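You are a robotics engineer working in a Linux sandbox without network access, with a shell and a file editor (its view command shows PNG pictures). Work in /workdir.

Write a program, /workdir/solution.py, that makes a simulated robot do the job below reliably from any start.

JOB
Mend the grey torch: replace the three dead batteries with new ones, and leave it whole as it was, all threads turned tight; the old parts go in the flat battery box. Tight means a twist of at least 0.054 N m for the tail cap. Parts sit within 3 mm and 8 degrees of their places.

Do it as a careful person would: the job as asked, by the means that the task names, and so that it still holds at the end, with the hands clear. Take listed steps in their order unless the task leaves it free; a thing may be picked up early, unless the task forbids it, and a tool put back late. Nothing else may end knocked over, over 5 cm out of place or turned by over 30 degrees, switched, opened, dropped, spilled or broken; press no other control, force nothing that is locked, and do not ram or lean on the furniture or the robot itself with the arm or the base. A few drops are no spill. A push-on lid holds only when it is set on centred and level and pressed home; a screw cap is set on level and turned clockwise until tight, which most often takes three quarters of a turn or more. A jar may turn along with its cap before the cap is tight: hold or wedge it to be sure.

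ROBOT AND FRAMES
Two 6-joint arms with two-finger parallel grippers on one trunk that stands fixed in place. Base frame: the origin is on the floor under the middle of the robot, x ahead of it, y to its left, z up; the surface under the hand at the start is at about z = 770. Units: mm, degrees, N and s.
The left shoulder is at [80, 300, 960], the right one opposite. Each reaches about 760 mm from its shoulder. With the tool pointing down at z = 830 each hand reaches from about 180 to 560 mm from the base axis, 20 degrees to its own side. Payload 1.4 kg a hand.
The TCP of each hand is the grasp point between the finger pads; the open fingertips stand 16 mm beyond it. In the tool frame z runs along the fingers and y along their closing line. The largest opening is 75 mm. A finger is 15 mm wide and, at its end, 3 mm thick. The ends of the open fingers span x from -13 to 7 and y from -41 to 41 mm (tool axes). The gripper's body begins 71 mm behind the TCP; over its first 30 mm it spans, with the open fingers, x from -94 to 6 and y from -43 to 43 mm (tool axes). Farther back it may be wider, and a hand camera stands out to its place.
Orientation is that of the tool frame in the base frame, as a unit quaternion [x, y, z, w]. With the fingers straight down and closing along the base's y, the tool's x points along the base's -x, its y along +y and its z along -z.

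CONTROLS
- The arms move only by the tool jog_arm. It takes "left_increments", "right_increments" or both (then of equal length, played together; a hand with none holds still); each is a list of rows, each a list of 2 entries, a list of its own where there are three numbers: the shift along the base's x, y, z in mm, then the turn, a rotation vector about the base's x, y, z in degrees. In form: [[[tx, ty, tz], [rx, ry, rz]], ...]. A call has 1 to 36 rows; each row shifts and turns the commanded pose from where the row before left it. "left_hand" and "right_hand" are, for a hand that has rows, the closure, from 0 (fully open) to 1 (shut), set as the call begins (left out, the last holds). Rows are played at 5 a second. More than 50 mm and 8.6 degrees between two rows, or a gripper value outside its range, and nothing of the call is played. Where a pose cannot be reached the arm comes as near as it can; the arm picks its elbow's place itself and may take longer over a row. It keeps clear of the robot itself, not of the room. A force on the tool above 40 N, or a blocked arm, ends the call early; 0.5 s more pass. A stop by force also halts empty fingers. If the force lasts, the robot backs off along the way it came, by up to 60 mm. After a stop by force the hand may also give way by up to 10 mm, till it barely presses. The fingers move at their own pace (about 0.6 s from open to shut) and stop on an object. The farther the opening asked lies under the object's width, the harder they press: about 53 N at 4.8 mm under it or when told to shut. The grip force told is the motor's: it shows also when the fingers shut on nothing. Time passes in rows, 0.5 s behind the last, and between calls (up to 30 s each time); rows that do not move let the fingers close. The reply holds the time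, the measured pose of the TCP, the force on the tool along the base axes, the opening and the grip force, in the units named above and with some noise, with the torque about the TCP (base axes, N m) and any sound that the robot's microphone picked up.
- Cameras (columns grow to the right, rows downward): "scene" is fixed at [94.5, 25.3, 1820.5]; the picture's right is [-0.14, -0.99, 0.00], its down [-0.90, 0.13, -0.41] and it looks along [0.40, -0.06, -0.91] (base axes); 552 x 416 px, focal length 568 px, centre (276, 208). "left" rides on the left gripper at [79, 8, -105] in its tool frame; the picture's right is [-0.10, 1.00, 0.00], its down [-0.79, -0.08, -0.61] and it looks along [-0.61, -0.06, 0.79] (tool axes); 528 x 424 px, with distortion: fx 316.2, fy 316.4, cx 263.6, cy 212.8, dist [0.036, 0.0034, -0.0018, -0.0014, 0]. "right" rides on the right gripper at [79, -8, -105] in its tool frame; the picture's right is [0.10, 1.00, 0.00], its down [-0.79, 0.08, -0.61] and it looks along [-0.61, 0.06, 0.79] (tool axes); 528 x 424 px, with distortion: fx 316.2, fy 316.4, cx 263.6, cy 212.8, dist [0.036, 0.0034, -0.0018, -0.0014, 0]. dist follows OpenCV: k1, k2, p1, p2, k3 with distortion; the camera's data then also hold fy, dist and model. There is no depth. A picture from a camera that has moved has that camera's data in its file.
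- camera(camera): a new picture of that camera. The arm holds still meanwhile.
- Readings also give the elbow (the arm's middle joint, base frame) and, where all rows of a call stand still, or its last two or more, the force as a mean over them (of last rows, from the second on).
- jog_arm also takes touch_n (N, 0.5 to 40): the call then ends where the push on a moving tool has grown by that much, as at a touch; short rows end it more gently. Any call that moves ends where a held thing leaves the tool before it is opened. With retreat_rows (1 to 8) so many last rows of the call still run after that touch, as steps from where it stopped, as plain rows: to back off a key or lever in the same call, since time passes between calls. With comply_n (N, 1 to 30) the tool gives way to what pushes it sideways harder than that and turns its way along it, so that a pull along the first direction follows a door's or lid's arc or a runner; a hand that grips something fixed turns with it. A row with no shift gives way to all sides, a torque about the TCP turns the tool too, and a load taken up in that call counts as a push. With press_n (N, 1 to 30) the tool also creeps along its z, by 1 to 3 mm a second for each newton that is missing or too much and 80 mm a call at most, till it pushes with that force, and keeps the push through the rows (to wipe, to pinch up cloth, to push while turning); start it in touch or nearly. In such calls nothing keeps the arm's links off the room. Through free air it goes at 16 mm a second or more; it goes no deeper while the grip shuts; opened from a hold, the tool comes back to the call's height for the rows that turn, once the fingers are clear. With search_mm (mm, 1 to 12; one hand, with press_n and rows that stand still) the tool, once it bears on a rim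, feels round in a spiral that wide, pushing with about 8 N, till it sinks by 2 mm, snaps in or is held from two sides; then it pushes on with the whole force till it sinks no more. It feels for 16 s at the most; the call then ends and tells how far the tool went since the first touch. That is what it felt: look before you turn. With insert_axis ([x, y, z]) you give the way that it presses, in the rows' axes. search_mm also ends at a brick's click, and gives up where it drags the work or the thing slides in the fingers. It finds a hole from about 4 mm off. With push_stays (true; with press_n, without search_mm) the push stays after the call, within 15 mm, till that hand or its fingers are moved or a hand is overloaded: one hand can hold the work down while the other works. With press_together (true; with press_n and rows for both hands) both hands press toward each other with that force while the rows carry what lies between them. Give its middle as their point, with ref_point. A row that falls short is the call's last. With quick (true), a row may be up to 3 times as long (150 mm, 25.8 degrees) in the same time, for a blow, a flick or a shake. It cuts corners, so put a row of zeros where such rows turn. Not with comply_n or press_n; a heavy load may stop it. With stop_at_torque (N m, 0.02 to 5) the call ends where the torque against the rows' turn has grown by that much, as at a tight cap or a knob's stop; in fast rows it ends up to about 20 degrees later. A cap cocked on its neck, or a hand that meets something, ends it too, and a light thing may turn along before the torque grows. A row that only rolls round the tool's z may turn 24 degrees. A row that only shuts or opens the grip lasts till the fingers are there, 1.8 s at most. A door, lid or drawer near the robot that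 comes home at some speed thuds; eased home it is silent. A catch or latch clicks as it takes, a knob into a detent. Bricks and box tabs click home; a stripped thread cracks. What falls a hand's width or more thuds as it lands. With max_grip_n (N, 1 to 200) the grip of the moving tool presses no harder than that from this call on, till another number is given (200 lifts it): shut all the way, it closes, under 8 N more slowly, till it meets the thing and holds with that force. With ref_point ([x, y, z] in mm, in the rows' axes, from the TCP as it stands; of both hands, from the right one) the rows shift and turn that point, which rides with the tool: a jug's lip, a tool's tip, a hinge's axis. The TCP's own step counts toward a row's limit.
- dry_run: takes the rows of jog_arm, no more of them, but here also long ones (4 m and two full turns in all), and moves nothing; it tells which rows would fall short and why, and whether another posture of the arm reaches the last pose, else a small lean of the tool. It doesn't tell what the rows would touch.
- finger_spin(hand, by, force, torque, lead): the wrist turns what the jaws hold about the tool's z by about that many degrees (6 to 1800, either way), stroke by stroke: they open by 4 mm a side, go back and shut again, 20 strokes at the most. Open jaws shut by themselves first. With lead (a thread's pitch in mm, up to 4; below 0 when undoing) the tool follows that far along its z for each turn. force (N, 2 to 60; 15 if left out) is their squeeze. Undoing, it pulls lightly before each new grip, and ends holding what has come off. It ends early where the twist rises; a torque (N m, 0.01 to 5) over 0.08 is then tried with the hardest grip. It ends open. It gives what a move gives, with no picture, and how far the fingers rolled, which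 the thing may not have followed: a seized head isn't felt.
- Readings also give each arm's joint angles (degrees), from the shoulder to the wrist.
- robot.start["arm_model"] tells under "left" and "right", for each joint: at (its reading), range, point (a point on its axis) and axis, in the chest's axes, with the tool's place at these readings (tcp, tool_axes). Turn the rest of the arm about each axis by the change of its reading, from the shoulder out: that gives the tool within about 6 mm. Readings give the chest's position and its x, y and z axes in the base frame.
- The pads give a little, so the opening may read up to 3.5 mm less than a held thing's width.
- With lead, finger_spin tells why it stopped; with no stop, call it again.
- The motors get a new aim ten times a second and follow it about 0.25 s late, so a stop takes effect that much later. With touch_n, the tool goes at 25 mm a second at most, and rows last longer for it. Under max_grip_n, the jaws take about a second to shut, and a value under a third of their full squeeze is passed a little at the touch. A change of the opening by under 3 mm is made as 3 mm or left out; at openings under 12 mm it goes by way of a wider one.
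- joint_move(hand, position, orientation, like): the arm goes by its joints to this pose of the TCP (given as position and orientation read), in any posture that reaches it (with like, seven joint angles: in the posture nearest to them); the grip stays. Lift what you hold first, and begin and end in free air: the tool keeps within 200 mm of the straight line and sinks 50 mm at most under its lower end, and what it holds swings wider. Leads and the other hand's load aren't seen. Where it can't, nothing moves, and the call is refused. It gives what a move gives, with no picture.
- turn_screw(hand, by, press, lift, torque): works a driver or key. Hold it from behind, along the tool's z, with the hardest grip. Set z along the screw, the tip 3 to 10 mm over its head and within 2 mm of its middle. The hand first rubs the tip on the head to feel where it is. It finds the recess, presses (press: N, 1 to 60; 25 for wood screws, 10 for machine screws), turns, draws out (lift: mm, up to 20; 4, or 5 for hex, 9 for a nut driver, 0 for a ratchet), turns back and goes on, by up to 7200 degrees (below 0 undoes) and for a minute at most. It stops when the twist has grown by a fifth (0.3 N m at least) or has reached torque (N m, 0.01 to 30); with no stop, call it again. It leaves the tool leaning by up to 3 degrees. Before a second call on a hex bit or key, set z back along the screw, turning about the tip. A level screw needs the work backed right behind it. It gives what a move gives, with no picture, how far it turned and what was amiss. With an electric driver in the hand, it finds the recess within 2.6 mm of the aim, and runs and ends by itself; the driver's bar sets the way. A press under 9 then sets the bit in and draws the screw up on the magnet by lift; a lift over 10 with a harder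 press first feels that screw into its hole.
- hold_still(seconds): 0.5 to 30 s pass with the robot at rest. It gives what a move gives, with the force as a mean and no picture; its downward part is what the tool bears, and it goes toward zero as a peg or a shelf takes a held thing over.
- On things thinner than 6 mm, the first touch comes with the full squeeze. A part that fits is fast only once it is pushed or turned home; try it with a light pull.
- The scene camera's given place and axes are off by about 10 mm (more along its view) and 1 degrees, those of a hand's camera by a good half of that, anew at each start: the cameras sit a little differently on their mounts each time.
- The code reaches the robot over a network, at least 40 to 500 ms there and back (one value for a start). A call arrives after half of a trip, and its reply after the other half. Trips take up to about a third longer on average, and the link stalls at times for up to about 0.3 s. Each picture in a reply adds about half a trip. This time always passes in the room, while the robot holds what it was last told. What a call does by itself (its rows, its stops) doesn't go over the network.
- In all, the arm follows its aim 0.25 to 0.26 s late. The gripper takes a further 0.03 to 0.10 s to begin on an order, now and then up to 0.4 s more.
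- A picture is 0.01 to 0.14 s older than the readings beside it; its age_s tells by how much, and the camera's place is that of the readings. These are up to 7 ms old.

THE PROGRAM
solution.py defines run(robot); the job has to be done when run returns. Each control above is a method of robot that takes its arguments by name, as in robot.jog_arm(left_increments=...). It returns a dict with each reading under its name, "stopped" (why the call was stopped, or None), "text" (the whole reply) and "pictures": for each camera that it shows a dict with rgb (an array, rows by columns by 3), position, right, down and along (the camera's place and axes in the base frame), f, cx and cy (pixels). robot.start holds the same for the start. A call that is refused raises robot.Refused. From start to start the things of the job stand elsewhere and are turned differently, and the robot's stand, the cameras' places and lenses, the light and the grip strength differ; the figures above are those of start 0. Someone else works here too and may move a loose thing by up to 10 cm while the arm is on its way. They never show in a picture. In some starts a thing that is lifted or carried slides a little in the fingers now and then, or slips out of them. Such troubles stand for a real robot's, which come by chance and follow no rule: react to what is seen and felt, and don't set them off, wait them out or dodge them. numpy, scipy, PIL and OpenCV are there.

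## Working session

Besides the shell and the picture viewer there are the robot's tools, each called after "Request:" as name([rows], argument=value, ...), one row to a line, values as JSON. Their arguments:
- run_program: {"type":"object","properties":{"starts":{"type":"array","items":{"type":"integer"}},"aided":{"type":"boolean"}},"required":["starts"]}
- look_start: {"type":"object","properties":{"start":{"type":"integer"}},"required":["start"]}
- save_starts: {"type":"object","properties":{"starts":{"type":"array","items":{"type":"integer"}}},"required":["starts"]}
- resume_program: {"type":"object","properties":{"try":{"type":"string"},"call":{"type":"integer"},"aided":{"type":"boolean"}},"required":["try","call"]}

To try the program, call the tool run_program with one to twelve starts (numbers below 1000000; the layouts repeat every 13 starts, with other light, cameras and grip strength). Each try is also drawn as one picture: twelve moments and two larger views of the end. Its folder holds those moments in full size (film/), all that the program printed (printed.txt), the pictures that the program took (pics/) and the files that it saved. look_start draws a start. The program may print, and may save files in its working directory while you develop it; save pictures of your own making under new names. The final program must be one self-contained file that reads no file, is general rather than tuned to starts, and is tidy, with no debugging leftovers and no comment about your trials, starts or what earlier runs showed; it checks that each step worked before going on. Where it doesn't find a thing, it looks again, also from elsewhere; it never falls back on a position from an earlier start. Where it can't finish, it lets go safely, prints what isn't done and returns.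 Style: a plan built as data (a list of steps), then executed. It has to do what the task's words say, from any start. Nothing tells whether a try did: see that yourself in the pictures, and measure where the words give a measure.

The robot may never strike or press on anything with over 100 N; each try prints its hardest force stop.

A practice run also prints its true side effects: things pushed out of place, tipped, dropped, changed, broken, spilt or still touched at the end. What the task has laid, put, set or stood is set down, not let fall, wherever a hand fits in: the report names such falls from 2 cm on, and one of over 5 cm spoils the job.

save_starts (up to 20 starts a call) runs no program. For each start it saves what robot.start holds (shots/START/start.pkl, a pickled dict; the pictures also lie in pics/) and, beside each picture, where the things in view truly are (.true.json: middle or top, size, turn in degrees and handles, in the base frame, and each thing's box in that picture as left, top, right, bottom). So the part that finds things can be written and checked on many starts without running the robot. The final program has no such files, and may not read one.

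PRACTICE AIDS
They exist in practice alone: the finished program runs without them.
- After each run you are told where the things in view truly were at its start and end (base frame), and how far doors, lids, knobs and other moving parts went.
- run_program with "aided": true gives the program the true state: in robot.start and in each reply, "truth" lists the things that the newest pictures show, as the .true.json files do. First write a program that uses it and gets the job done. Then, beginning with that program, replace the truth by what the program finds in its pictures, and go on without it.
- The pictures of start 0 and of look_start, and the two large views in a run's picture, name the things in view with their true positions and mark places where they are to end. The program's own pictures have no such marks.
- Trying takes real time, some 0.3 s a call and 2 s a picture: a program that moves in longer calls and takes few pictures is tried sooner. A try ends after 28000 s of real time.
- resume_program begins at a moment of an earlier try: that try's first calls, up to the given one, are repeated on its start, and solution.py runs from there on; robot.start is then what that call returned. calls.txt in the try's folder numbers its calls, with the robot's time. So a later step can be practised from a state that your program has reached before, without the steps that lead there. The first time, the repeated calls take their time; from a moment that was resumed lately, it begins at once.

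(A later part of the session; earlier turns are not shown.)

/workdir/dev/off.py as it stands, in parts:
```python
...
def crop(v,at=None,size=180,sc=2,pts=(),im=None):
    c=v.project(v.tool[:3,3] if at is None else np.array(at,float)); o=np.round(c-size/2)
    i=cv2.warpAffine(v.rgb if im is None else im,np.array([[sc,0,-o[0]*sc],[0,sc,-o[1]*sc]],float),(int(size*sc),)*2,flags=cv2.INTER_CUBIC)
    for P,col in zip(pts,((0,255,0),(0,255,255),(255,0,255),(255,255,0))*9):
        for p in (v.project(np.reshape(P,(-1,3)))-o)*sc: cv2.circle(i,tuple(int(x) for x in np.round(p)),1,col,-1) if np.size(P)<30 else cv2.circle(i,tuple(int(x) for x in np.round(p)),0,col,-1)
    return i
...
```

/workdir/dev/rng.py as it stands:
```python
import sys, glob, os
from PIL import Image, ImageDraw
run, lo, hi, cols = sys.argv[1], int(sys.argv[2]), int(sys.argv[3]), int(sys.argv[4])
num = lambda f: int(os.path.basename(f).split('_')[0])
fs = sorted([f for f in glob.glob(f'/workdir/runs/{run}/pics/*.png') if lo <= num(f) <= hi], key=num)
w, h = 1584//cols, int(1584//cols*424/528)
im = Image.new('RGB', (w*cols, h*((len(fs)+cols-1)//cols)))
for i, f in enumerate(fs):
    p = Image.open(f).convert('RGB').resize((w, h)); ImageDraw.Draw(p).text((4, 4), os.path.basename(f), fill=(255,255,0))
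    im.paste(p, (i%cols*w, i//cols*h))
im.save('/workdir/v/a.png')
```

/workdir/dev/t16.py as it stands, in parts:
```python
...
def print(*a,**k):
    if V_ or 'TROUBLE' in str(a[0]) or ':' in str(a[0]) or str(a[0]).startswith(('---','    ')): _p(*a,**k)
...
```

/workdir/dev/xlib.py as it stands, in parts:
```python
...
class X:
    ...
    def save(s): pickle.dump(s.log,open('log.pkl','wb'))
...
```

View /workdir/v/a.png

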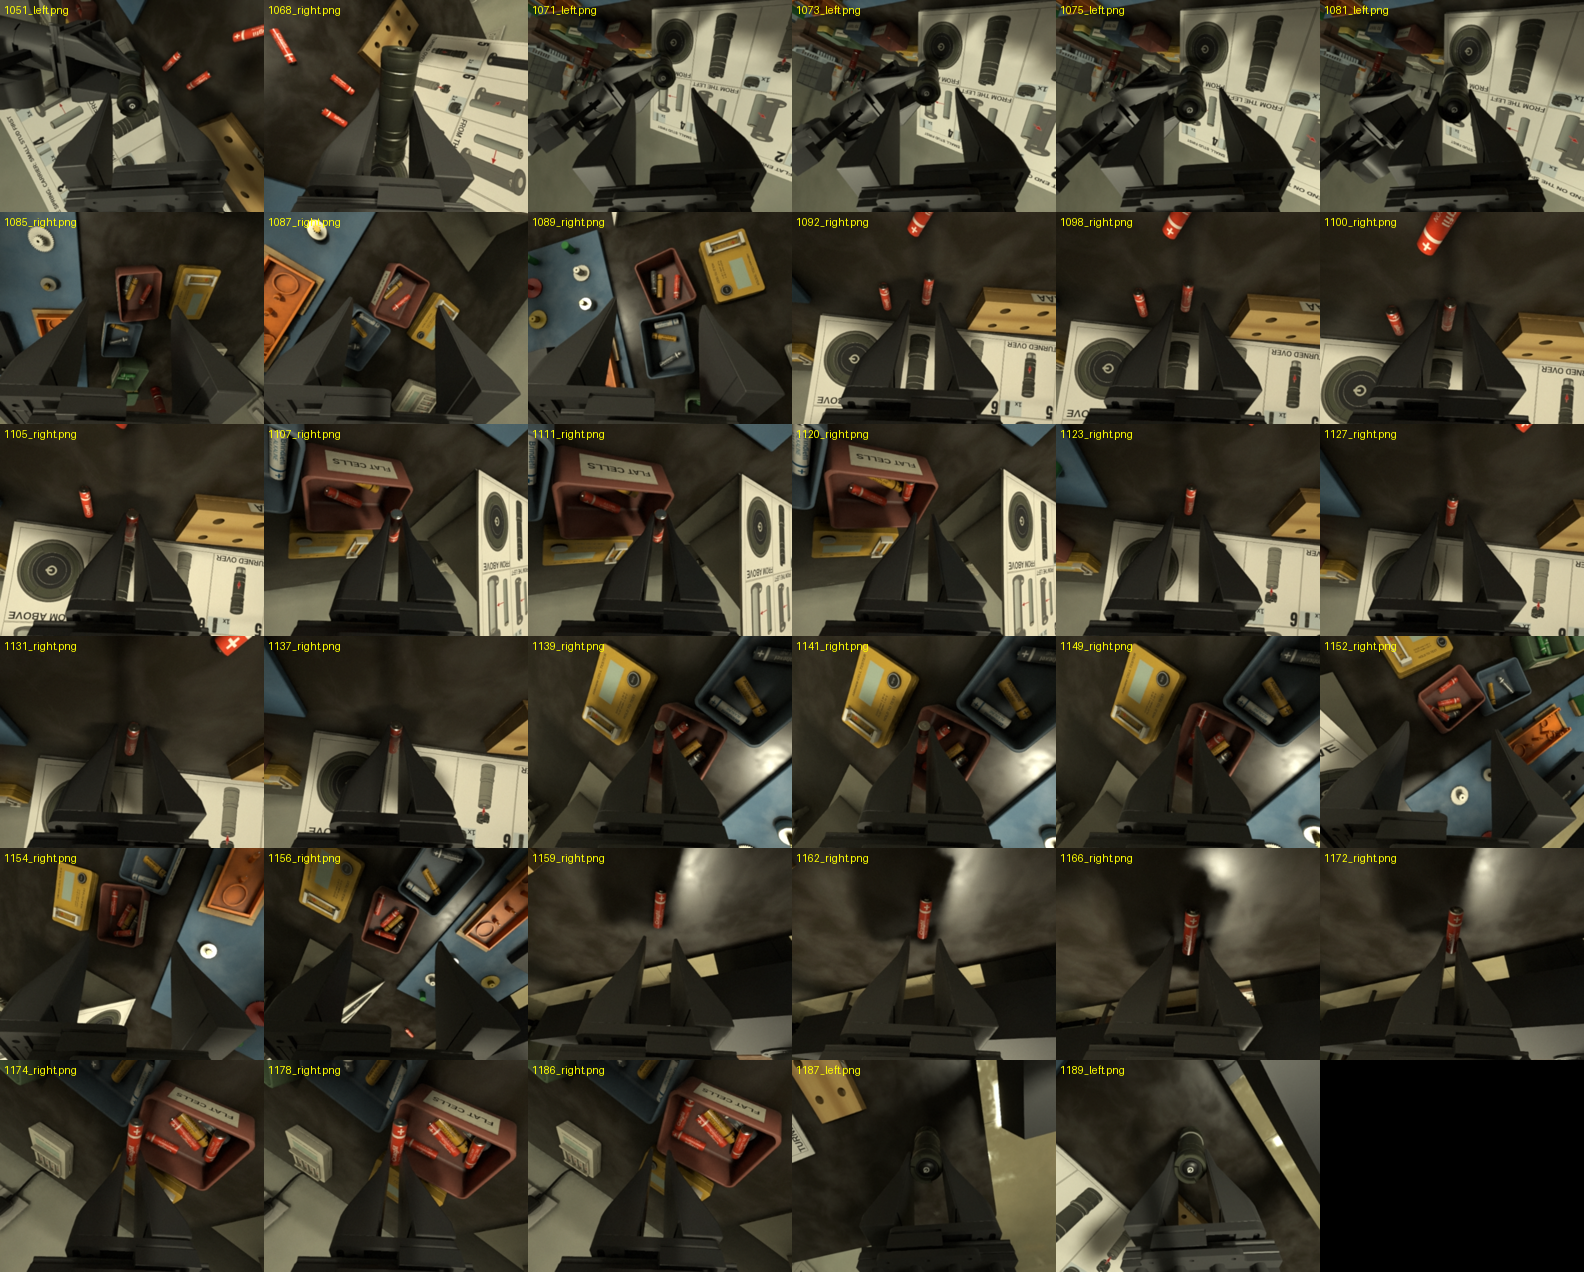

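```bash
cd /workdir; ls runs/059_start128/film runs/059_start128; cat dev/t110.py; python3 dev/t110.py 059_start128 90 1090 | grep right | awk '{print}' | cut -c1-150
```

```text
runs/059_start128:
calls.txt
film
film.png
pics
printed.txt
solution.py

runs/059_start128/film:
00_0s.png
01_66s.png
02_126s.png
03_208s.png
04_323s.png
05_499s.png
06_688s.png
07_896s.png
08_1102s.png
09_1356s.png
10_1673s.png
11_2004s.png
import sys, json, pickle, glob, os, numpy as np
sys.path.insert(0,'/workdir')
import importlib.util
spec=importlib.util.spec_from_file_location('S','/workdir/final_053.py'); S=importlib.util.module_from_spec(spec); spec.loader.exec_module(S)
np.set_printoptions(precision=1,suppress=True,linewidth=200)
run,lo,hi=sys.argv[1],int(sys.argv[2]),int(sys.argv[3])
n=int(run.split('start')[1])
p=f'/workdir/shots/{n}/start.pkl'
st=pickle.load(open(p if os.path.exists(p) else '/workdir/shots/0/start.pkl','rb'))
arms={s:S.Arm(None,st,s) for s in ('left','right')}
print('limits',arms['left'].limits)
num=lambda f:int(os.path.basename(f).split('_')[0])
for f in sorted(glob.glob(f'/workdir/runs/{run}/pics/*.json'),key=num):
    if not lo<=num(f)<=hi or 'true' in f: continue
    side=os.path.basename(f).split('_')[1].split('.')[0]
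    if side=='scene': continue
    a=arms[side]; tool=S.camera_pose(json.load(open(f)))@S.inv(a.read_mount); q=a.inverse(tool)
    print(num(f),side,'tcp',tool[:3,3],'tip',S.carry(tool,[0,0,16.]),'z',(tool[:3,2]*100).round(),'y',(tool[:3,1]*100).round(),'q',q,'margin',round(float(a.margin(q)),1))
90 right tcp [ 395.7 -193.8 1021.5] tip [ 396.9 -184.5 1008.6] z [  8.  58. -81.] y [20. 79. 58.] q [ 0.1 19.3 80.3 74.9 54.6 15. ] margin 13.1
95 right tcp [390.5 -28.3 951.7] tip [391.4 -27.1 935.8] z [   6.    7. -100.] y [84. 54.  8.] q [32.9 30.1 73.4 71.7 88.3 90.4] margin 16.3
97 right tcp [ 380.  -114.7  945.5] tip [ 379.6 -108.1  931. ] z [ -3.  42. -91.] y [47. 81. 36.] q [15.  22.6 90.9 61.4 65.8 43.8] margin 26.6
99 right tcp [ 450.2 -144.6  928.1] tip [ 447.6 -133.8  916.6] z [-16.  68. -72.] y [ 99.  11. -11.] q [ 1.5 39.9 80.5 70.6 47.1 83.3] margin 17.4
130 right tcp [366.4   5.  936.8] tip [361.1  14.9 925.3] z [-33.  62. -72.] y [66. 69. 29.] q [25.4 40.5 76.8 65.4 45.7 61.4] margin 22.6
135 right tcp [364.2  21.8 921.8] tip [358.9  32.2 911. ] z [-33.  65. -68.] y [69. 66. 29.] q [26.9 41.5 80.3 58.2 42.8 66.3] margin 29.8
139 right tcp [358.4  38.3 898.7] tip [353.1  48.8 887.9] z [-33.  66. -68.] y [69. 66. 30.] q [29.1 43.5 82.7 51.6 42.6 69.2] margin 36.4
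155 right tcp [352.   56.6 908.3] tip [345.9  66.3 897.1] z [-38.  61. -70.] y [84. 54.  1.] q [31.7 43.2 80.6 56.6 44.1 88.8] margin 29.2
249 right tcp [271.   77.3 968.3] tip [276.2  87.8 957.5] z [ 33.  66. -68.] y [  3. -72. -69.] q [  67.4   -1.   129.2    4.4   92.9 -107.9] margin 1
283 right tcp [306.   61.6 834.6] tip [309.   61.2 818.9] z [ 19.  -2. -98.] y [-18. -98.  -1.] q [  65.2   37.    92.    47.7  100.2 -104.8] margin 1
295 right tcp [303.   61.1 850.7] tip [305.2  60.9 834.9] z [ 13.  -1. -99.] y [-18. -98.  -1.] q [  64.4   35.3   89.9   52.    97.2 -105.5] margin 1
302 right tcp [397.5  -0.3 981.4] tip [392.3  12.7 973.7] z [-32.  81. -49.] y [94. 34. -6.] q [19.9 38.  81.9 62.9 29.1 90.5] margin 25.1
304 right tcp [390.5  20.1 965.4] tip [385.1  33.  957.6] z [-34.  81. -48.] y [93. 36. -4.] q [22.8 39.4 83.5 56.8 28.9 92.9] margin 25.1
311 right tcp [382.1  45.7 956.1] tip [377.   58.8 948.4] z [-32.  82. -48.] y [94. 35. -4.] q [ 26.4  37.9  88.7  44.5  29.  102.6] margin 15.4
316 right tcp [381.9  46.2 955.9] tip [376.8  59.2 948.2] z [-32.  82. -48.] y [94. 35. -3.] q [ 26.5  38.   88.7  44.3  29.  102.5] margin 15.5
323 right tcp [273.1  63.3 876. ] tip [265.3  74.1 867.1] z [-49.  67. -55.] y [84. 54. -9.] q [ 36.9  38.7 104.6  35.5  33.7  97.8] margin 20.2
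335 right tcp [274.1  62.9 876.4] tip [266.3  73.7 867.6] z [-49.  67. -55.] y [84. 53. -9.] q [ 36.7  38.6 104.5  35.6  33.6  97.8] margin 20.2
397 right tcp [457.7 -71.3 854.2] tip [456.  -59.7 843.3] z [-11.  73. -68.] y [ 99.   2. -14.] q [ 10.7  44.5  92.7  40.3  42.8 104.4] margin 13.6
417 right tcp [264.4  76.7 918.1] tip [254.9  86.8 910.3] z [-60.  64. -49.] y [71. 70.  4.] q [38.7 42.7 89.5 55.9 29.5 77.9] margin 27.5
424 right tcp [264.8  76.3 918.2] tip [255.2  86.5 910.4] z [-60.  64. -49.] y [71. 70.  4.] q [38.6 42.7 89.5 55.9 29.4 77.9] margin 27.4
450 right tcp [266.4  72.  913.6] tip [257.1  82.2 905.5] z [-59.  63. -51.] y [68. 72. 11.] q [38.2 42.8 89.5 55.3 30.6 73.6] margin 28.6
462 right tcp [268.9  75.8 914.7] tip [259.6  86.2 906.8] z [-58.  65. -50.] y [69. 71. 12.] q [38.3 42.7 89.7 53.4 30.  75.2] margin 28.0
463 right tcp [268.7  75.8 914.7] tip [259.5  86.2 906.8] z [-58.  65. -50.] y [69. 71. 12.] q [38.3 42.7 89.7 53.4 30.  75.2] margin 28.0
467 right tcp [301.   84.6 949. ] tip [292.8  95.1 940.2] z [-51.  66. -55.] y [79. 61. -0.] q [36.8 40.3 82.9 58.4 33.1 88.2] margin 29.6
491 right tcp [328.4  18.3 933.7] tip [337.4  31.2 930.7] z [ 56.  80. -19.] y [-66.  30. -69.] q [ 53.5   6.2 154.9 -60.1  88.5 -44.9] margin 20.1
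493 right tcp [339.5  39.8 925.4] tip [348.5  52.6 922. ] z [ 56.  80. -21.] y [-67.  29. -68.] q [ 54.4  11.7 149.2 -58.7  89.6 -44.6] margin 25.8
495 right tcp [356.9  63.1 921. ] tip [366.   75.8 917.8] z [ 57.  80. -20.] y [-67.  31. -68.] q [ 54.5  17.8 142.7 -58.8  90.2 -44. ] margin 29.2
505 right tcp [359.9  63.5 922.5] tip [368.8  76.5 919.4] z [ 56.  81. -19.] y [-64.  27. -72.] q [ 53.8  18.3 142.7 -59.8  88.3 -47.2] margin 28.2
511 right tcp [390.5  88.7 898.5] tip [394.7 104.1 897. ] z [26. 96. -9.] y [36. -1. 93.] q [ 33.6  47.7 122.  -72.8  49.1 106.1] margin 11.9
523 right tcp [391.2  88.1 898.6] tip [395.5 103.5 897.1] z [27. 96. -9.] y [36. -1. 93.] q [ 33.5  47.7 122.  -72.9  49.2 106.1] margin 11.9
579 right tcp [455.6 -72.2 891.9] tip [464.6 -59.1 889.4] z [ 56.  81. -16.] y [38. -8. 92.] q [ 11.3  41.  135.2 -73.5  46.6 102.6] margin 14.5
595 right tcp [387.   41.6 887.7] tip [383.5  55.2 880. ] z [-22.  85. -48.] y [93. 33. 16.] q [ 25.8  41.9 100.6  17.7  30.5 102.4] margin 15.6
606 right tcp [386.8  41.6 887.7] tip [383.3  55.2 880.1] z [-22.  85. -48.] y [93. 33. 16.] q [ 25.8  41.9 100.6  17.7  30.4 102.4] margin 15.6
635 right tcp [396.7  34.9 883.7] tip [393.6  48.4 875.8] z [-20.  85. -50.] y [96. 28.  9.] q [ 24.7  42.  100.6  18.2  31.7 106. ] margin 12.0
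648 right tcp [396.7  38.  885.8] tip [393.6  51.6 878. ] z [-19.  85. -49.] y [95. 29. 13.] q [ 25.   41.9 100.9  16.2  31.4 105.6] margin 12.4
649 right tcp [396.6  38.  885.8] tip [393.6  51.6 878. ] z [-19.  85. -49.] y [95. 29. 13.] q [ 25.   41.9 100.9  16.2  31.4 105.6] margin 12.4
658 right tcp [392.2 138.1 890.7] tip [393.7 152.9 884.7] z [ 10.  92. -38.] y [-74. -18. -64.] q [ 46.2  32.1 113.1 -28.1  55.3 -60.1] margin 53.3
680 right tcp [ 284.  -129.4  972.8] tip [ 280.5 -117.6  962.5] z [-22.  74. -64.] y [-96.  -3.  29.] q [ 16.1   2.6 110.2  67.9  39.7 -68.6] margin 2
682 right tcp [ 275.9 -108.4  953.5] tip [273.3 -96.2 943.4] z [-16.  76. -63.] y [-96.   4.  29.] q [ 20.4  -1.8 119.5  52.   40.  -55. ] margin 36.0
684 right tcp [270.9 -85.  936.3] tip [268.3 -72.9 926.2] z [-17.  76. -63.] y [-96.   3.  29.] q [ 25.2  -0.7 122.9  42.5  40.8 -48.1] margin 38.8
692 right tcp [272.1 -84.9 937.9] tip [269.1 -72.9 927.8] z [-19.  75. -63.] y [-96.   1.  29.] q [ 25.2   0.8 120.8  45.4  40.5 -50.7] margin 38.5
697 right tcp [371.6  38.  872.2] tip [367.2  50.6 863.3] z [-28.  78. -56.] y [93. 36.  5.] q [26.7 42.6 98.7 28.1 34.4 99.7] margin 18.3
708 right tcp [371.1  37.9 871.9] tip [366.7  50.5 863. ] z [-28.  78. -56.] y [93. 36.  4.] q [26.7 42.6 98.8 28.  34.4 99.7] margin 18.3
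764 right tcp [457.  -71.5 859.7] tip [456.3 -59.5 849.1] z [ -4.  75. -66.] y [100.   5.  -0.] q [ 10.5  41.9  97.2  32.8  42.1 101.1] margin 16.9
783 right tcp [243.9  55.5 924.7] tip [233.3  65.7 918.5] z [-66.  64. -39.] y [72. 69. -9.] q [37.7 41.9 94.8 62.4 24.5 74.7] margin 22.5
790 right tcp [244.4  55.8 925.4] tip [233.8  66.  919.1] z [-66.  64. -39.] y [72. 69. -9.] q [37.6 41.9 94.6 62.5 24.5 74.6] margin 22.5
813 right tcp [245.1  52.7 917.5] tip [234.6  62.7 910.6] z [-65.  63. -43.] y [70. 72. -2.] q [37.5 42.  94.6 61.1 26.8 71.5] margin 24.8
827 right tcp [243.5  55.1 916.3] tip [233.1  65.1 909.4] z [-65.  62. -43.] y [70. 71. -3.] q [37.9 41.9 94.9 60.2 26.7 73. ] margin 24.7
831 right tcp [311.6  40.2 899.8] tip [303.2  51.5 892.3] z [-53.  71. -47.] y [ 83.  55. -11.] q [30.3 44.6 91.8 55.6 28.8 83.4] margin 26.8
851 right tcp [289.9  59.1 849.6] tip [292.4  58.4 833.9] z [ 16.  -4. -99.] y [-18. -98.   1.] q [  66.7   35.2   90.8   52.7   99.4 -102.9] margin 1
854 right tcp [293.9  63.2 828.3] tip [296.6  62.8 812.5] z [ 17.  -2. -99.] y [-18. -98.  -1.] q [  66.5   37.2   92.8   47.4   99.4 -103.5] margin 1
856 right tcp [299.8  61.  796.9] tip [302.3  60.6 781.1] z [ 16.  -2. -99.] y [-18. -98.  -1.] q [  65.4   40.6   94.9   41.8   99.  -104.6] margin 1
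867 right tcp [399.7 118.5 879.2] tip [413.2 114.  871.9] z [ 84. -28. -46.] y [-40. -90. -18.] q [ 69.1  68.1  51.2  56.  152.6 -83.6] margin 25.4
875 right tcp [399.4 119.1 879.8] tip [412.9 114.6 872.5] z [ 84. -28. -46.] y [-40. -90. -18.] q [ 69.1  68.1  51.1  55.9 152.6 -83.6] margin 25.4
898 right tcp [400.3 113.6 884. ] tip [413.9 108.9 877.1] z [ 85. -30. -43.] y [-41. -90. -18.] q [ 68.9  68.1  51.4  57.  154.5 -82.3] margin 23.5
912 right tcp [294.9  47.9 826.4] tip [296.   47.5 810.4] z [   7.   -2. -100.] y [-23. -97.   1.] q [  63.5   36.4   93.1   50.    94.2 -103.1] margi
923 right tcp [302.7  49.7 849. ] tip [302.6  49.9 833. ] z [  -1.    1. -100.] y [-25. -97.  -1.] q [  60.7   35.5   88.    56.    89.3 -104.6] margi
930 right tcp [290.3  54.5 853. ] tip [292.7  53.8 837.2] z [ 15.  -4. -99.] y [-25. -97.   1.] q [ 66.3  34.8  90.4  53.7  98.8 -99.7] margin 18.3
932 right tcp [293.5  52.5 827.3] tip [295.6  51.9 811.5] z [ 13.  -4. -99.] y [-25. -97.   1.] q [  65.4   37.1   92.7   49.2   97.8 -100.2] margin 1
934 right tcp [298.3  50.9 796.8] tip [300.5  50.2 781. ] z [ 14.  -4. -99.] y [-25. -97.   1.] q [  64.8   40.5   94.8   43.6   98.2 -100.5] margin 1
945 right tcp [312.5  60.6 883.3] tip [303.9  71.6 875.5] z [-53.  69. -49.] y [ 84.  52. -18.] q [32.8 47.  90.3 51.2 29.7 92.4] margin 25.6
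956 right tcp [313.3  61.2 884. ] tip [304.8  72.3 876.1] z [-53.  69. -49.] y [ 84.  52. -18.] q [32.8 47.1 90.1 51.2 29.7 92.4] margin 25.6
1000 right tcp [356.8  96.2 899. ] tip [351.4 107.3 888.8] z [-33.  70. -64.] y [84. 53. 14.] q [34.9 45.3 82.3 41.3 40.3 94.2] margin 23.8
1068 right tcp [377.9  99.2 938.6] tip [379.  111.9 929.1] z [  7.  80. -60.] y [68. 40. 62.] q [ 36.1  29.  103.1   6.7  52.9  95.2] margin 22.8
1085 right tcp [ 472.3 -122.7  949.7] tip [ 475.  -121.8  933.9] z [ 17.   6. -98.] y [98.  7. 17.] q [ 17.7  27.7  78.1  64.1  89.8 103.4] margin 14.
1087 right tcp [ 447.9 -203.9  935.7] tip [ 450.  -196.7  921.6] z [ 13.  45. -88.] y [76. 52. 38.] q [-1.5 26.5 89.2 56.7 63.1 52.5] margin 31.3
1089 right tcp [ 500.9 -247.9  930.2] tip [ 502.3 -237.   918.6] z [  9.  68. -73.] y [ 95. -29. -15.] q [-12.4  39.   80.7  65.1  46.9  96. ] margin 
```

View /workdir/runs/059_start128/film.png

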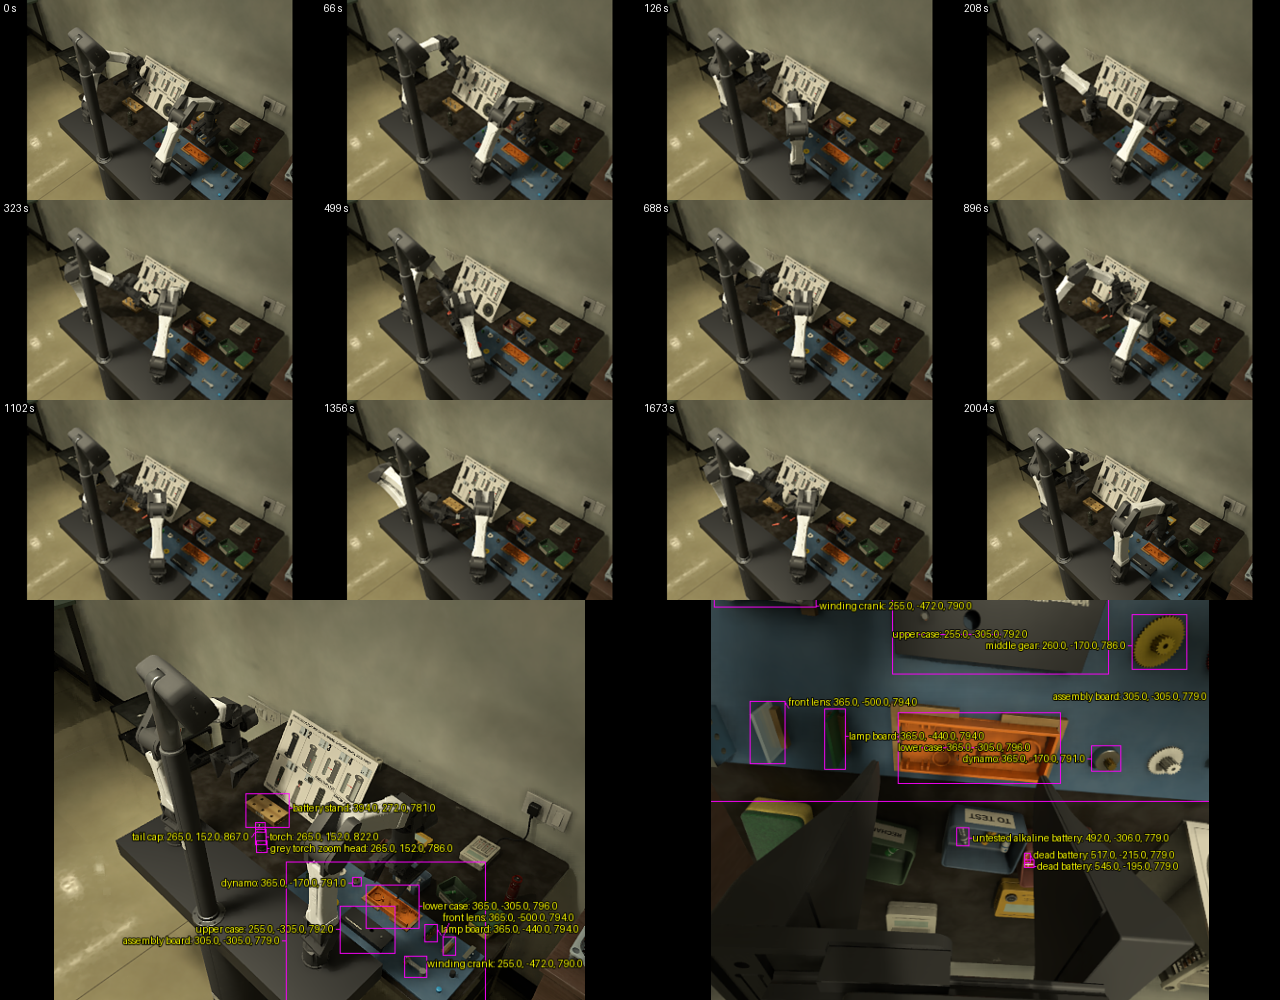

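```bash
cd /workdir; python3 - <<'E'
from PIL import Image, ImageDraw
import glob
fs=sorted(glob.glob('runs/059_start128/film/*.png')); print(Image.open(fs[0]).size)
W,H=Image.open(fs[0]).size
im=Image.new('RGB',(400*4,300*3))
for i,f in enumerate(fs):
    p=Image.open(f).convert('RGB').point(lambda v:255*(v/255)**.6)
    c=p.crop((int(W*.53),int(H*.5),int(W*.78),int(H*.75))).resize((400,300),Image.BICUBIC); ImageDraw.Draw(c).text((4,4),f.split('/')[-1],fill=(255,255,0)); im.paste(c,(i%4*400,i//4*300))
im.save('v/a.png')
E
grep -n "camera" runs/059_start128/calls.txt | awk '{printf "%s:%s ", $1, $2}' | cut -c1-4000
```

```text
(640, 400)
4:4:7.2 6:6:9.1 9:9:20.3 11:11:26.3 13:13:30.4 15:15:35.1 17:17:39.6 19:19:45.3 21:21:49.0 23:23:52.0 25:25:55.7 27:27:58.8 29:29:62.0 31:31:66.4 33:33:72.1 35:35:77.8 40:40:88.0 42:42:90.0 45:45:101.0 47:47:106.9 49:49:111.1 51:51:115.8 53:53:120.3 55:55:126.1 57:57:129.8 59:59:132.8 61:61:136.3 63:63:139.5 65:65:142.8 67:67:147.2 69:69:153.0 71:71:158.9 74:74:172.8 76:76:176.5 78:78:180.1 80:80:184.8 82:82:188.6 84:84:192.2 87:87:199.5 89:89:201.7 91:91:203.9 102:102:223.0 105:105:227.6 109:109:232.1 113:113:236.6 127:127:259.7 130:130:265.9 133:133:269.5 146:146:296.3 156:156:319.4 169:169:346.0 180:180:370.3 193:193:396.6 204:204:411.9 212:212:432.6 215:215:439.7 217:217:441.9 219:219:444.3 237:237:469.8 241:241:477.3 244:244:487.7 255:255:503.1 259:259:515.2 262:262:522.5 264:264:524.9 270:270:531.8 275:275:540.2 282:282:551.6 285:285:557.8 288:288:561.7 293:293:566.9 303:303:581.3 306:306:589.4 320:320:608.0 324:324:620.6 326:326:622.8 328:328:625.2 337:337:642.9 351:351:661.8 352:352:662.2 355:355:667.6 357:357:669.8 359:359:671.9 367:367:682.0 371:371:688.5 373:373:693.7 376:376:697.5 377:377:698.0 378:378:698.4 403:403:736.8 415:415:753.8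 416:416:754.5 419:419:764.3 422:422:771.9 424:424:774.5 429:429:780.5 439:439:806.8 442:442:814.9 444:444:817.3 446:446:820.0 456:456:835.0 461:461:850.9 464:464:858.3 469:469:864.6 473:473:868.8 484:484:884.9 487:487:896.0 498:498:911.2 501:501:920.5 504:504:924.0 506:506:926.1 512:512:940.5 526:526:959.5 527:527:959.9 530:530:965.2 532:532:967.5 535:535:970.8 539:539:976.3 543:543:985.4 545:545:991.0 550:550:997.4 552:552:999.2 553:553:999.5 582:582:1042.8 594:594:1059.8 595:595:1060.4 604:604:1081.9 607:607:1088.8 610:610:1092.5 613:613:1096.0 622:622:1122.2 625:625:1129.5 627:627:1131.9 629:629:1134.3 637:637:1147.1 641:641:1161.8 644:644:1168.2 649:649:1174.4 652:652:1177.4 664:664:1194.6 667:667:1203.5 676:676:1218.9 678:678:1222.8 680:680:1229.4 683:683:1235.1 686:686:1238.4 689:689:1241.9 696:696:1256.6 706:706:1271.0 707:707:1271.4 710:710:1281.4 714:714:1285.9 717:717:1289.5 722:722:1296.1 725:725:1302.3 727:727:1307.7 729:729:1310.2 731:731:1312.0 732:732:1312.4 755:755:1348.2 768:768:1366.2 772:772:1371.8 775:775:1377.8 779:779:1382.5 782:782:1386.0 792:792:1415.0 795:795:1418.4 797:797:1420.8 803:803:1429.2 807:807:1438.5 809:809:1443.5 813:813:1448.3 814:814:1448.7 815:815:1449.1 838:838:1484.8 841:841:1491.7 843:843:1493.8 846:846:1497.2 851:851:1509.8 862:862:1525.1 869:869:1533.4 871:871:1535.6 873:873:1538.1 884:884:1561.9 885:885:1562.5 887:887:1567.8 892:892:1573.7 894:894:1575.2 895:895:1575.6 938:938:1651.4 941:941:1657.4 943:943:1659.8 959:959:1688.5 974:974:1716.4 988:988:1742.8 1004:1004:1771.5 1007:1007:1777.1 1009:1009:1779.3 1011:1011:1781.5 1017:1017:1789.8 1021:1021:1801.3 1023:1023:1805.2 1025:1025:1808.9 1028:1028:1818.1 1034:1034:1824.8 1036:1036:1827.2 1041:1041:1834.2 1043:1043:1842.0 1047:1047:1846.7 1055:1055:1859.8 1058:1058:1867.4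 1062:1062:1872.0 1066:1066:1876.5 1072:1072:1884.7 1074:1074:1893.4 1076:1076:1895.4 1084:1084:1908.5 1087:1087:1913.9 1089:1089:1917.6 1091:1091:1921.4 1094:1094:1928.7 1097:1097:1932.1 1101:1101:1936.5 1107:1107:1944.8 1109:1109:1953.2 1112:1112:1956.8 1120:1120:1970.2 1121:1121:1970.6 1123:1123:1975.0 1136:1136:1992.9 
```

View /workdir/v/a.png

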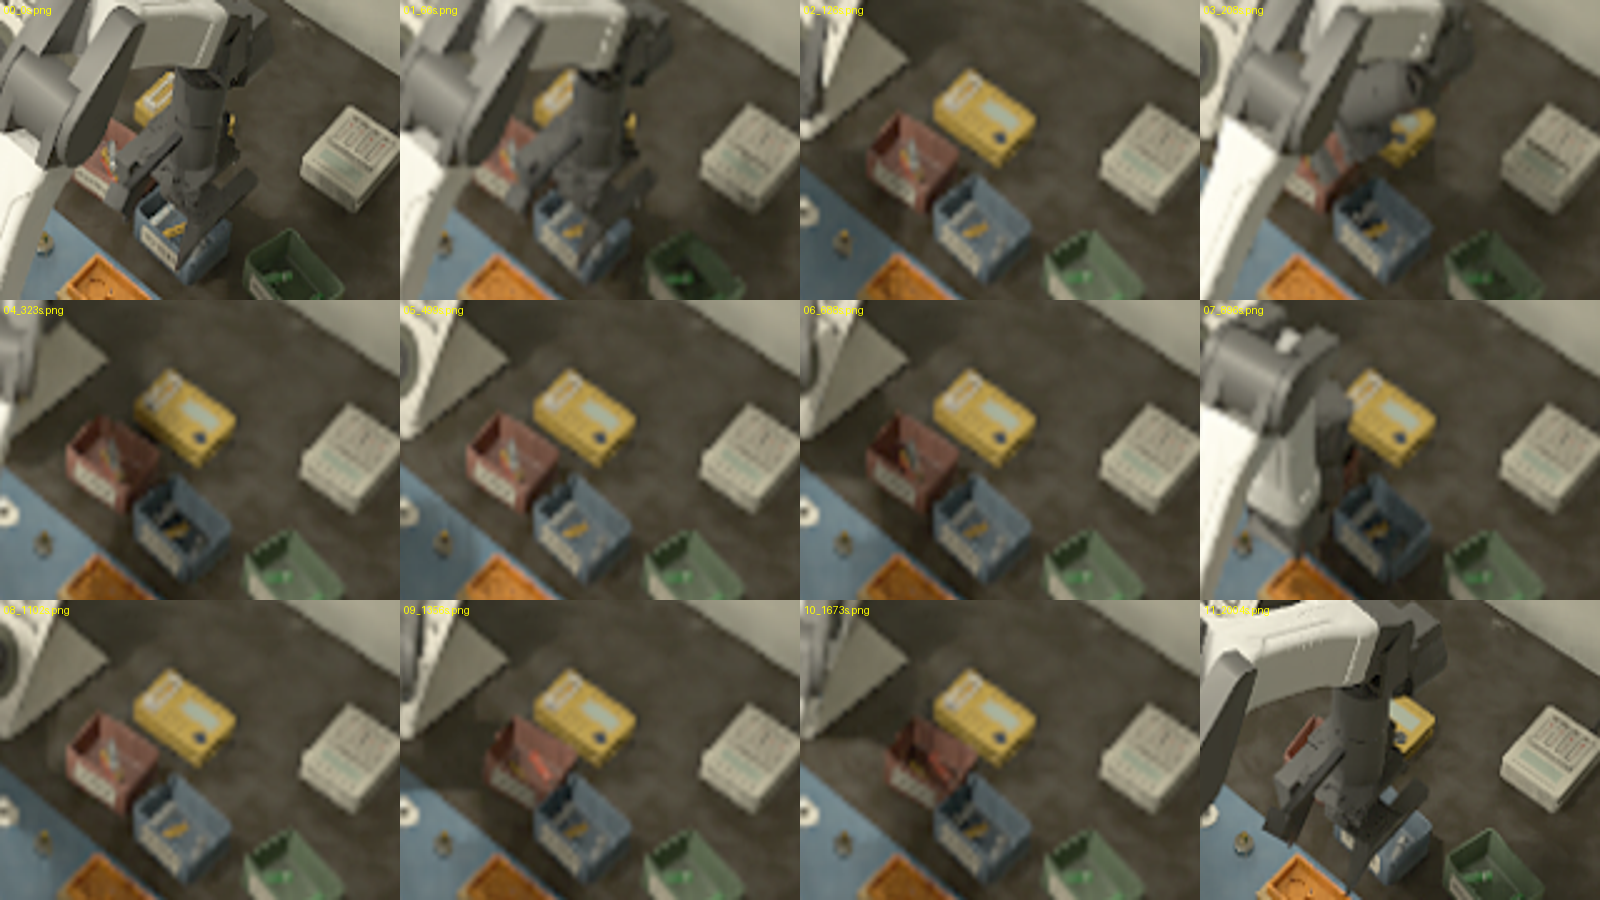

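```bash
cd /workdir; python3 dev/rng.py 059_start128 676 800 6; python3 dev/t110.py 059_start128 690 800 | cut -c1-170; sed -n 690,716p runs/059_start128/calls.txt | tr '\n' ';'; cat src/50_room.py
```

```text
limits [[-148.  -88.    2.  -88.    2. -118.]
 [ 173.  118.  175.   88.  178.  118.]]
692 right tcp [272.1 -84.9 937.9] tip [269.1 -72.9 927.8] z [-19.  75. -63.] y [-96.   1.  29.] q [ 25.2   0.8 120.8  45.4  40.5 -50.7] margin 38.5
697 right tcp [371.6  38.  872.2] tip [367.2  50.6 863.3] z [-28.  78. -56.] y [93. 36.  5.] q [26.7 42.6 98.7 28.1 34.4 99.7] margin 18.3
700 left tcp [365.   95.5 899.7] tip [368.2  83.5 889.5] z [ 20. -74. -64.] y [-33.  56. -76.] q [ 11.7  13.7 127.   10.9  46.5  48. ] margin 44.5
705 left tcp [378.5  65.1 870.8] tip [381.7  52.3 861.7] z [ 20. -80. -57.] y [-33.  49. -81.] q [ 14.9  22.9 127.8  -5.8  44.   55.8] margin 42.0
708 right tcp [371.1  37.9 871.9] tip [366.7  50.5 863. ] z [-28.  78. -56.] y [93. 36.  4.] q [26.7 42.6 98.8 28.  34.4 99.7] margin 18.3
720 left tcp [376.6  85.3 879.6] tip [380.3  71.7 872. ] z [ 23. -85. -48.] y [-32.  40. -86.] q [ 10.3  22.1 132.7 -13.4  37.5  57. ] margin 35.5
723 left tcp [289.1 137.8 824.5] tip [287.8 138.7 808.5] z [  -8.    6. -100.] y [45. 89.  2.] q [ 34.3  26.  110.8  48.6  90.2   7.5] margin 39.4
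732 left tcp [309.9 177.5 950. ] tip [309.4 179.  934.1] z [  -3.   10. -100.] y [ 82. -57.  -8.] q [ 37.2   5.4 106.7  72.6  93.3 -87.7] margin 15.4
735 left tcp [238.  163.1 945.4] tip [243.1 167.4 930.8] z [ 32.  27. -91.] y [ 95. -15.  29.] q [ 61.3  -0.2 119.5  66.1 114.2 -34. ] margin 21.9
737 left tcp [259.2 107.2 947.5] tip [257.4 107.4 931.6] z [-12.   1. -99.] y [-74.  67.   9.] q [ 33.2   7.6 105.   73.5  86.9  80.9] margin 14.5
740 left tcp [357.6 279.5 845.6] tip [360.9 292.1 836.3] z [ 21.  79. -58.] y [-94.  32.   9.] q [ 24.9  22.4 119.   52.3 143.1 100.5] margin 17.5
743 left tcp [366.5 294.6 829.6] tip [370.  307.  820.1] z [ 21.  78. -59.] y [-94.  32.   8.] q [ 21.4  23.1 121.8  43.1 143.1  94.2] margin 23.8
746 left tcp [372.7 316.  807.6] tip [376.1 328.5 798.1] z [ 21.  78. -59.] y [-94.  32.   9.] q [ 17.2  25.3 125.   32.3 143.5  86.9] margin 31.1
753 left tcp [302.6 239.4 813.4] tip [305.5 230.5 800.4] z [ 18. -56. -81.] y [-88. -47.  13.] q [-17.8  13.  151.5  15.5  54.2 102.4] margin 15.6
763 left tcp [295.1 264.  825.1] tip [298.5 254.8 812.4] z [ 21. -57. -79.] y [-88. -47.  10.] q [-26.   11.8 150.   22.6  52.8  92.3] margin 25.0
764 right tcp [457.  -71.5 859.7] tip [456.3 -59.5 849.1] z [ -4.  75. -66.] y [100.   5.  -0.] q [ 10.5  41.9  97.2  32.8  42.1 101.1] margin 16.9
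767 left tcp [305.8 234.5 843.6] tip [304.3 235.2 827.7] z [-10.   5. -99.] y [88. 48. -6.] q [ 21.6  17.2 118.5  50.5  90.5 -39.9] margin 37.5
771 left tcp [308.3 232.  820.5] tip [306.9 232.7 804.5] z [  -9.    4. -100.] y [88. 48. -6.] q [ 21.8  20.2 120.5  44.9  90.3 -39.8] margin 43.1
775 left tcp [308.3 232.2 788.8] tip [306.9 233.  772.9] z [ -9.   5. -99.] y [87. 48. -6.] q [ 21.9  25.3 122.4  38.3  90.7 -39.2] margin 49.7
780 left tcp [310.9 231.4 831.6] tip [309.6 232.1 815.7] z [  -8.    4. -100.] y [88. 48. -5.] q [ 21.8  19.1 118.9  47.4  90.5 -39.8] margin 40.6
783 right tcp [243.9  55.5 924.7] tip [233.3  65.7 918.5] z [-66.  64. -39.] y [72. 69. -9.] q [37.7 41.9 94.8 62.4 24.5 74.7] margin 22.5
785 left tcp [231.9 117.  949.3] tip [233.5 104.6 939.3] z [  9. -77. -63.] y [ 61. -45.  65.] q [ 31.2 -41.1 151.3  32.2  52.2 -95. ] margin 23.0
787 left tcp [237.5  91.8 924.8] tip [239.1  79.6 914.6] z [ 10. -76. -64.] y [ 61. -46.  65.] q [ 38.8 -34.1 154.8  18.3  58.  -88.3] margin 20.2
789 left tcp [236.7  91.9 924.1] tip [238.7  79.4 914.3] z [ 12. -78. -61.] y [ 60. -43.  67.] q [ 38.8 -36.2 157.5  14.8  57.7 -87.1] margin 17.5
790 right tcp [244.4  55.8 925.4] tip [233.8  66.  919.1] z [-66.  64. -39.] y [72. 69. -9.] q [37.6 41.9 94.6 62.5 24.5 74.6] margin 22.5
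690 1243.2 s jog_arm;691 1244.3 s jog_arm;692 1245.5 s jog_arm;693 1247.2 s jog_arm;694 1249.8 s jog_arm;695 1256.4 s jog_arm;696 1256.6 s camera;697 1258.9 s jog_arm;698 1260.1 s jog_arm;699 1261.2 s jog_arm;700 1262.4 s jog_arm;701 1263.6 s jog_arm;702 1264.9 s jog_arm;703 1266.9 s jog_arm;704 1268.2 s jog_arm;705 1270.8 s jog_arm;706 1271.0 s camera;707 1271.4 s camera;708 1273.0 s jog_arm;709 1281.1 s jog_arm;710 1281.4 s camera;711 1283.3 s jog_arm;712 1284.5 s jog_arm;713 1285.7 s jog_arm;714 1285.9 s camera;715 1288.0 s jog_arm;716 1289.2 s jog_arm;# ---------------------------------------------------------------- the room

MAP_STEP = 4.0
MAP = grid(np.arange(140, 800, MAP_STEP), np.arange(-560, 560, MAP_STEP), [0]).reshape(165, -1, 3)
STAND = np.array([150.0, 68, 22])
BOX = np.array([92.5, 72.5, 42])
HEAP = [frame(height * EZ, heading(yaw), EZ)                 # flat cells that lie in it already
        for height, yaw in ((-33.5, -30), (-23, -27), (-12.5, -50))]
BOX_SHAPE = Tub(BOX, [(where, Shape((0, 0, 5.2, -21.7, 21.7, None))) for where in HEAP])
CLUTTER_HEIGHT = 44
CARD = np.array([435.0, 100, 320])                          # with the prop behind it
CARD_LEAN = 27


def colour_map(views, height):
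    """Lightness, redness and yellowness over the map, for what lies at a height."""
    seen = [view.values(view.colour(), MAP + height * EZ) for view in views]
    return np.moveaxis(consensus(seen), -1, 0)


def opened(mask, size):
    return cv2.morphologyEx(mask.astype(np.uint8), cv2.MORPH_OPEN, np.ones((size, size))) > 0


def wooden(light, red, yellow):
    return (light > 0.3) & (red > 0) & (red + yellow > 0.17) & (yellow < 0.6)


def reddish(light, red, yellow):
    return (red > 0.2) & (yellow < 0.25)


def bright_red(light, red, yellow):
    return red > 0.45


def white(light, red, yellow):
    return (light > 0.5) & (np.abs(red) < 0.2) & (yellow < 0.08)


def red_or_white(*colour):
    return bright_red(*colour) | white(*colour)


def olive(light, red, yellow):
    return (np.abs(cv2.GaussianBlur(red, (0, 0), 2) + 0.11) < 0.07) & (light < 1)


def power_symbol(light, red, yellow):
    """A small light mark with nothing as light all around it."""
    spots = []
    for radius in 6, 9, 13:
        ring = cv2.circle(np.zeros((2 * radius + 1,) * 2, np.uint8), (radius, radius), radius, 1)
        blurred = cv2.GaussianBlur(light, (0, 0), radius / 4)
        spots.append(blurred - cv2.dilate(blurred, ring))
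    return np.clip(cv2.dilate(np.max(spots, 0) * (np.abs(red) < 0.25), np.ones((13, 13))) * 3, 0, 1)


def sightings(views, likeness, size, height, allowed=True, count=1):
    """The places at a height where an oblong patch of a certain look stands out most, as
    poses with x along the patch, each with how well it matches (about 0 to 1)."""
    images = [np.float32(likeness(*cv2.split(view.colour()))) for view in views]
    seen = [view.values(image, MAP + height * EZ) for view, image in zip(views, images)]
    seen = np.nansum(seen, 0) / np.maximum(np.isfinite(seen).sum(0), min(len(views), 2.5))
    half = int(size[0] * 0.6 / MAP_STEP) + 4
    offsets = grid(*[np.arange(-half, half + 1) * MAP_STEP] * 2, [0]).reshape(2 * half + 1, -1, 3)
    yaws, matches = np.arange(0, 180, 180 if size[0] == size[1] else 4), []
    for yaw in yaws:
        out = (np.abs(offsets @ turn(yaw * EZ))[..., :2] - np.divide(size[:2], 2)).max(-1)
        rim, around = (out < 0) & (out > -14), (out > 1) & (out < 13)
        matches.append(cv2.filter2D(seen, -1, rim / rim.sum() - around / around.sum()))
    match, yaws, found = np.max(matches, 0) * allowed, yaws[np.argmax(matches, 0)], []
    for _ in range(count):
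        best = np.unravel_index(match.argmax(), match.shape)
        found.append((pose(MAP[best] + height * EZ, turn(yaws[best] * EZ)), match[best]))
        match[norm(MAP - MAP[best]) < 20] = 0
    return found


def box_distance(where, size, points):
    out = np.abs(carry(inv(where), points)) - np.divide(size, 2)
    return norm(np.maximum(out, 0)) + np.minimum(out.max(-1), 0)


def room_in_box(balls):
    """How far balls in the box's frame, lowered from above, keep from its heap and its walls."""
    heap = carry(np.array(HEAP), grid([0], [0], np.linspace(-19, 19, 9))).reshape(-1, 3)
    to_heap = norm(np.maximum(balls[..., None, :3] - heap, [-np.inf, -np.inf, 0])).min(-1) - 5.2
    to_walls = np.maximum(BOX_SHAPE.inset(balls[..., :3]), balls[..., 2])
    return (to_heap - balls[..., 3]).min(-1), (to_walls - balls[..., 3]).min(-1)


class Room:
    """The table, and what stands on it besides the torch's parts and the cells."""

    def __init__(self, views):
        self.top = TABLE_Z - 2.5
        light, red, yellow = colour_map(views, self.top)
        bare = (light < 0.55) & (np.abs(red) < 0.17) & (np.abs(yellow) < 0.2)
        rows = opened(bare[:, 125:190].mean(1, keepdims=True) > 0.55, 13)
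        self.edge = MAP[rows.argmax(), 0, 0]
        self.find_card((light > 0.85) & (np.abs(red) < 0.17) & (yellow < 0.08))
        self.stand = self.box = None
        self.find_stand(views)
        self.find_box(views)
        clutter = opened(~bare, 3) & (MAP[..., 0] > self.edge + 10)
        if self.stand is not None:
            to_stand = box_distance(self.stand, STAND, MAP + self.stand[2, 3] * EZ)
            clutter &= to_stand > np.where(red > -0.17, 55, 0)
        self.clutter = MAP_STEP * cv2.distanceTransform(np.uint8(~clutter), cv2.DIST_L2, 5)

    def find_card(self, paper):
        paper = opened(paper & (MAP[..., 0] > self.edge + 150), 3)
        foot = MAP[paper.argmax(0), np.arange(paper.shape[1])][paper.any(0)]

        def on_line(choice):
            point, yaw = choice
            return np.abs((foot - point) @ heading(yaw)) < 6

        line = max(itertools.product(foot[::4], range(-30, 31)), key=lambda c: on_line(c).sum())
        foot = foot[on_line(line)]
        foot = max((foot[np.abs(foot[:, 1] - y - 212) <= 212] for y in foot[:, 1]), key=len)
        corner = frame(foot[0] + self.top * EZ, EZ, foot[0] - foot[-1]) @ spin(-CARD_LEAN * EX)
        self.card = corner @ pose(CARD * [-0.49, 0.45, 0.47])

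    def find_stand(self, views):
        [(where, match)] = sightings(views, wooden, STAND, self.top + STAND[2])
        print("stand", where[:3, 3], match)  #D
        self.stand = where if match > 0.5 else self.stand
        return match > 0.5

    def find_box(self, views):
        """The walls that face the cameras make the box seem nearer, until its edges are fitted."""
        [(where, match)] = sightings(views, reddish, BOX, self.top + BOX[2])
        views = [view for view in views
                 if np.isfinite(view.values(view.tone, where[None, :3, 3])).all()]
        if match < 0.4 or not views:
            return False
        views = views[::len(views) // 8 + 1]
        away = np.mean([unit(where[:3, 3] - view.camera[:3, 3]) for view in views], 0) * (1 - EZ)
        guess = frame(where[:3, 3] + 20 * away, EZ, where[:3, 0] * np.sign(where[0, 1]))
        self.box, _ = fit_shape(BOX_SHAPE, guess, [7, 7, 1, 0, 0, 5], views)
        print("box", where[:3, 3], match, self.box[:3, 3], _)  #D
        return True

    def distance(self, points):
        """How far points are from everything but the table top."""
        beside = sample(self.clutter, ((points - MAP[0, 0]) / MAP_STEP)[..., 1::-1])
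        above = points[..., 2] - self.top - CLUTTER_HEIGHT
        gaps = [np.where(beside > 0, np.hypot(beside, np.maximum(above, 0)), above),
                box_distance(self.card, CARD, points),
                box_distance(pose([0, 0, 850]), [296, 900, 156], points)]
        gaps += [box_distance(back(where, size[2] / 2), size, points)
                 for where, size in ((self.stand, STAND), (self.box, BOX)) if where is not None]
        return np.min(gaps, 0)

    def on_table(self, points):
        """Which points lie over the table, and neither behind the card nor over the box."""
        spots = points * [1, 1, 0] + self.top * EZ
        across, behind, _ = np.moveaxis(carry(inv(self.card), spots), -1, 0)
        over_box = self.box is not None and BOX_SHAPE.inset(carry(inv(self.box), spots)) > -3
        return (((np.abs(across) > CARD[0] / 2) | (behind < -CARD[1] / 2))
                & (spots[..., 0] > self.edge) & np.logical_not(over_box))

    def leeway(self, points):
        """How much bare table there is around the spots under some points."""
        spots = points * [1, 1, 0] + (self.top + 5) * EZ
        return np.minimum(self.distance(spots), spots[..., 0] - self.edge)

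    def peril(self, points):
        """A cost for holding something high up, or not over bare table."""
        return (np.maximum(60 - self.leeway(points), 0) / 50 + (points[..., 2] - self.top) / 100
                + np.maximum(self.edge + 90 - points[..., 0], 0) / 50)
```

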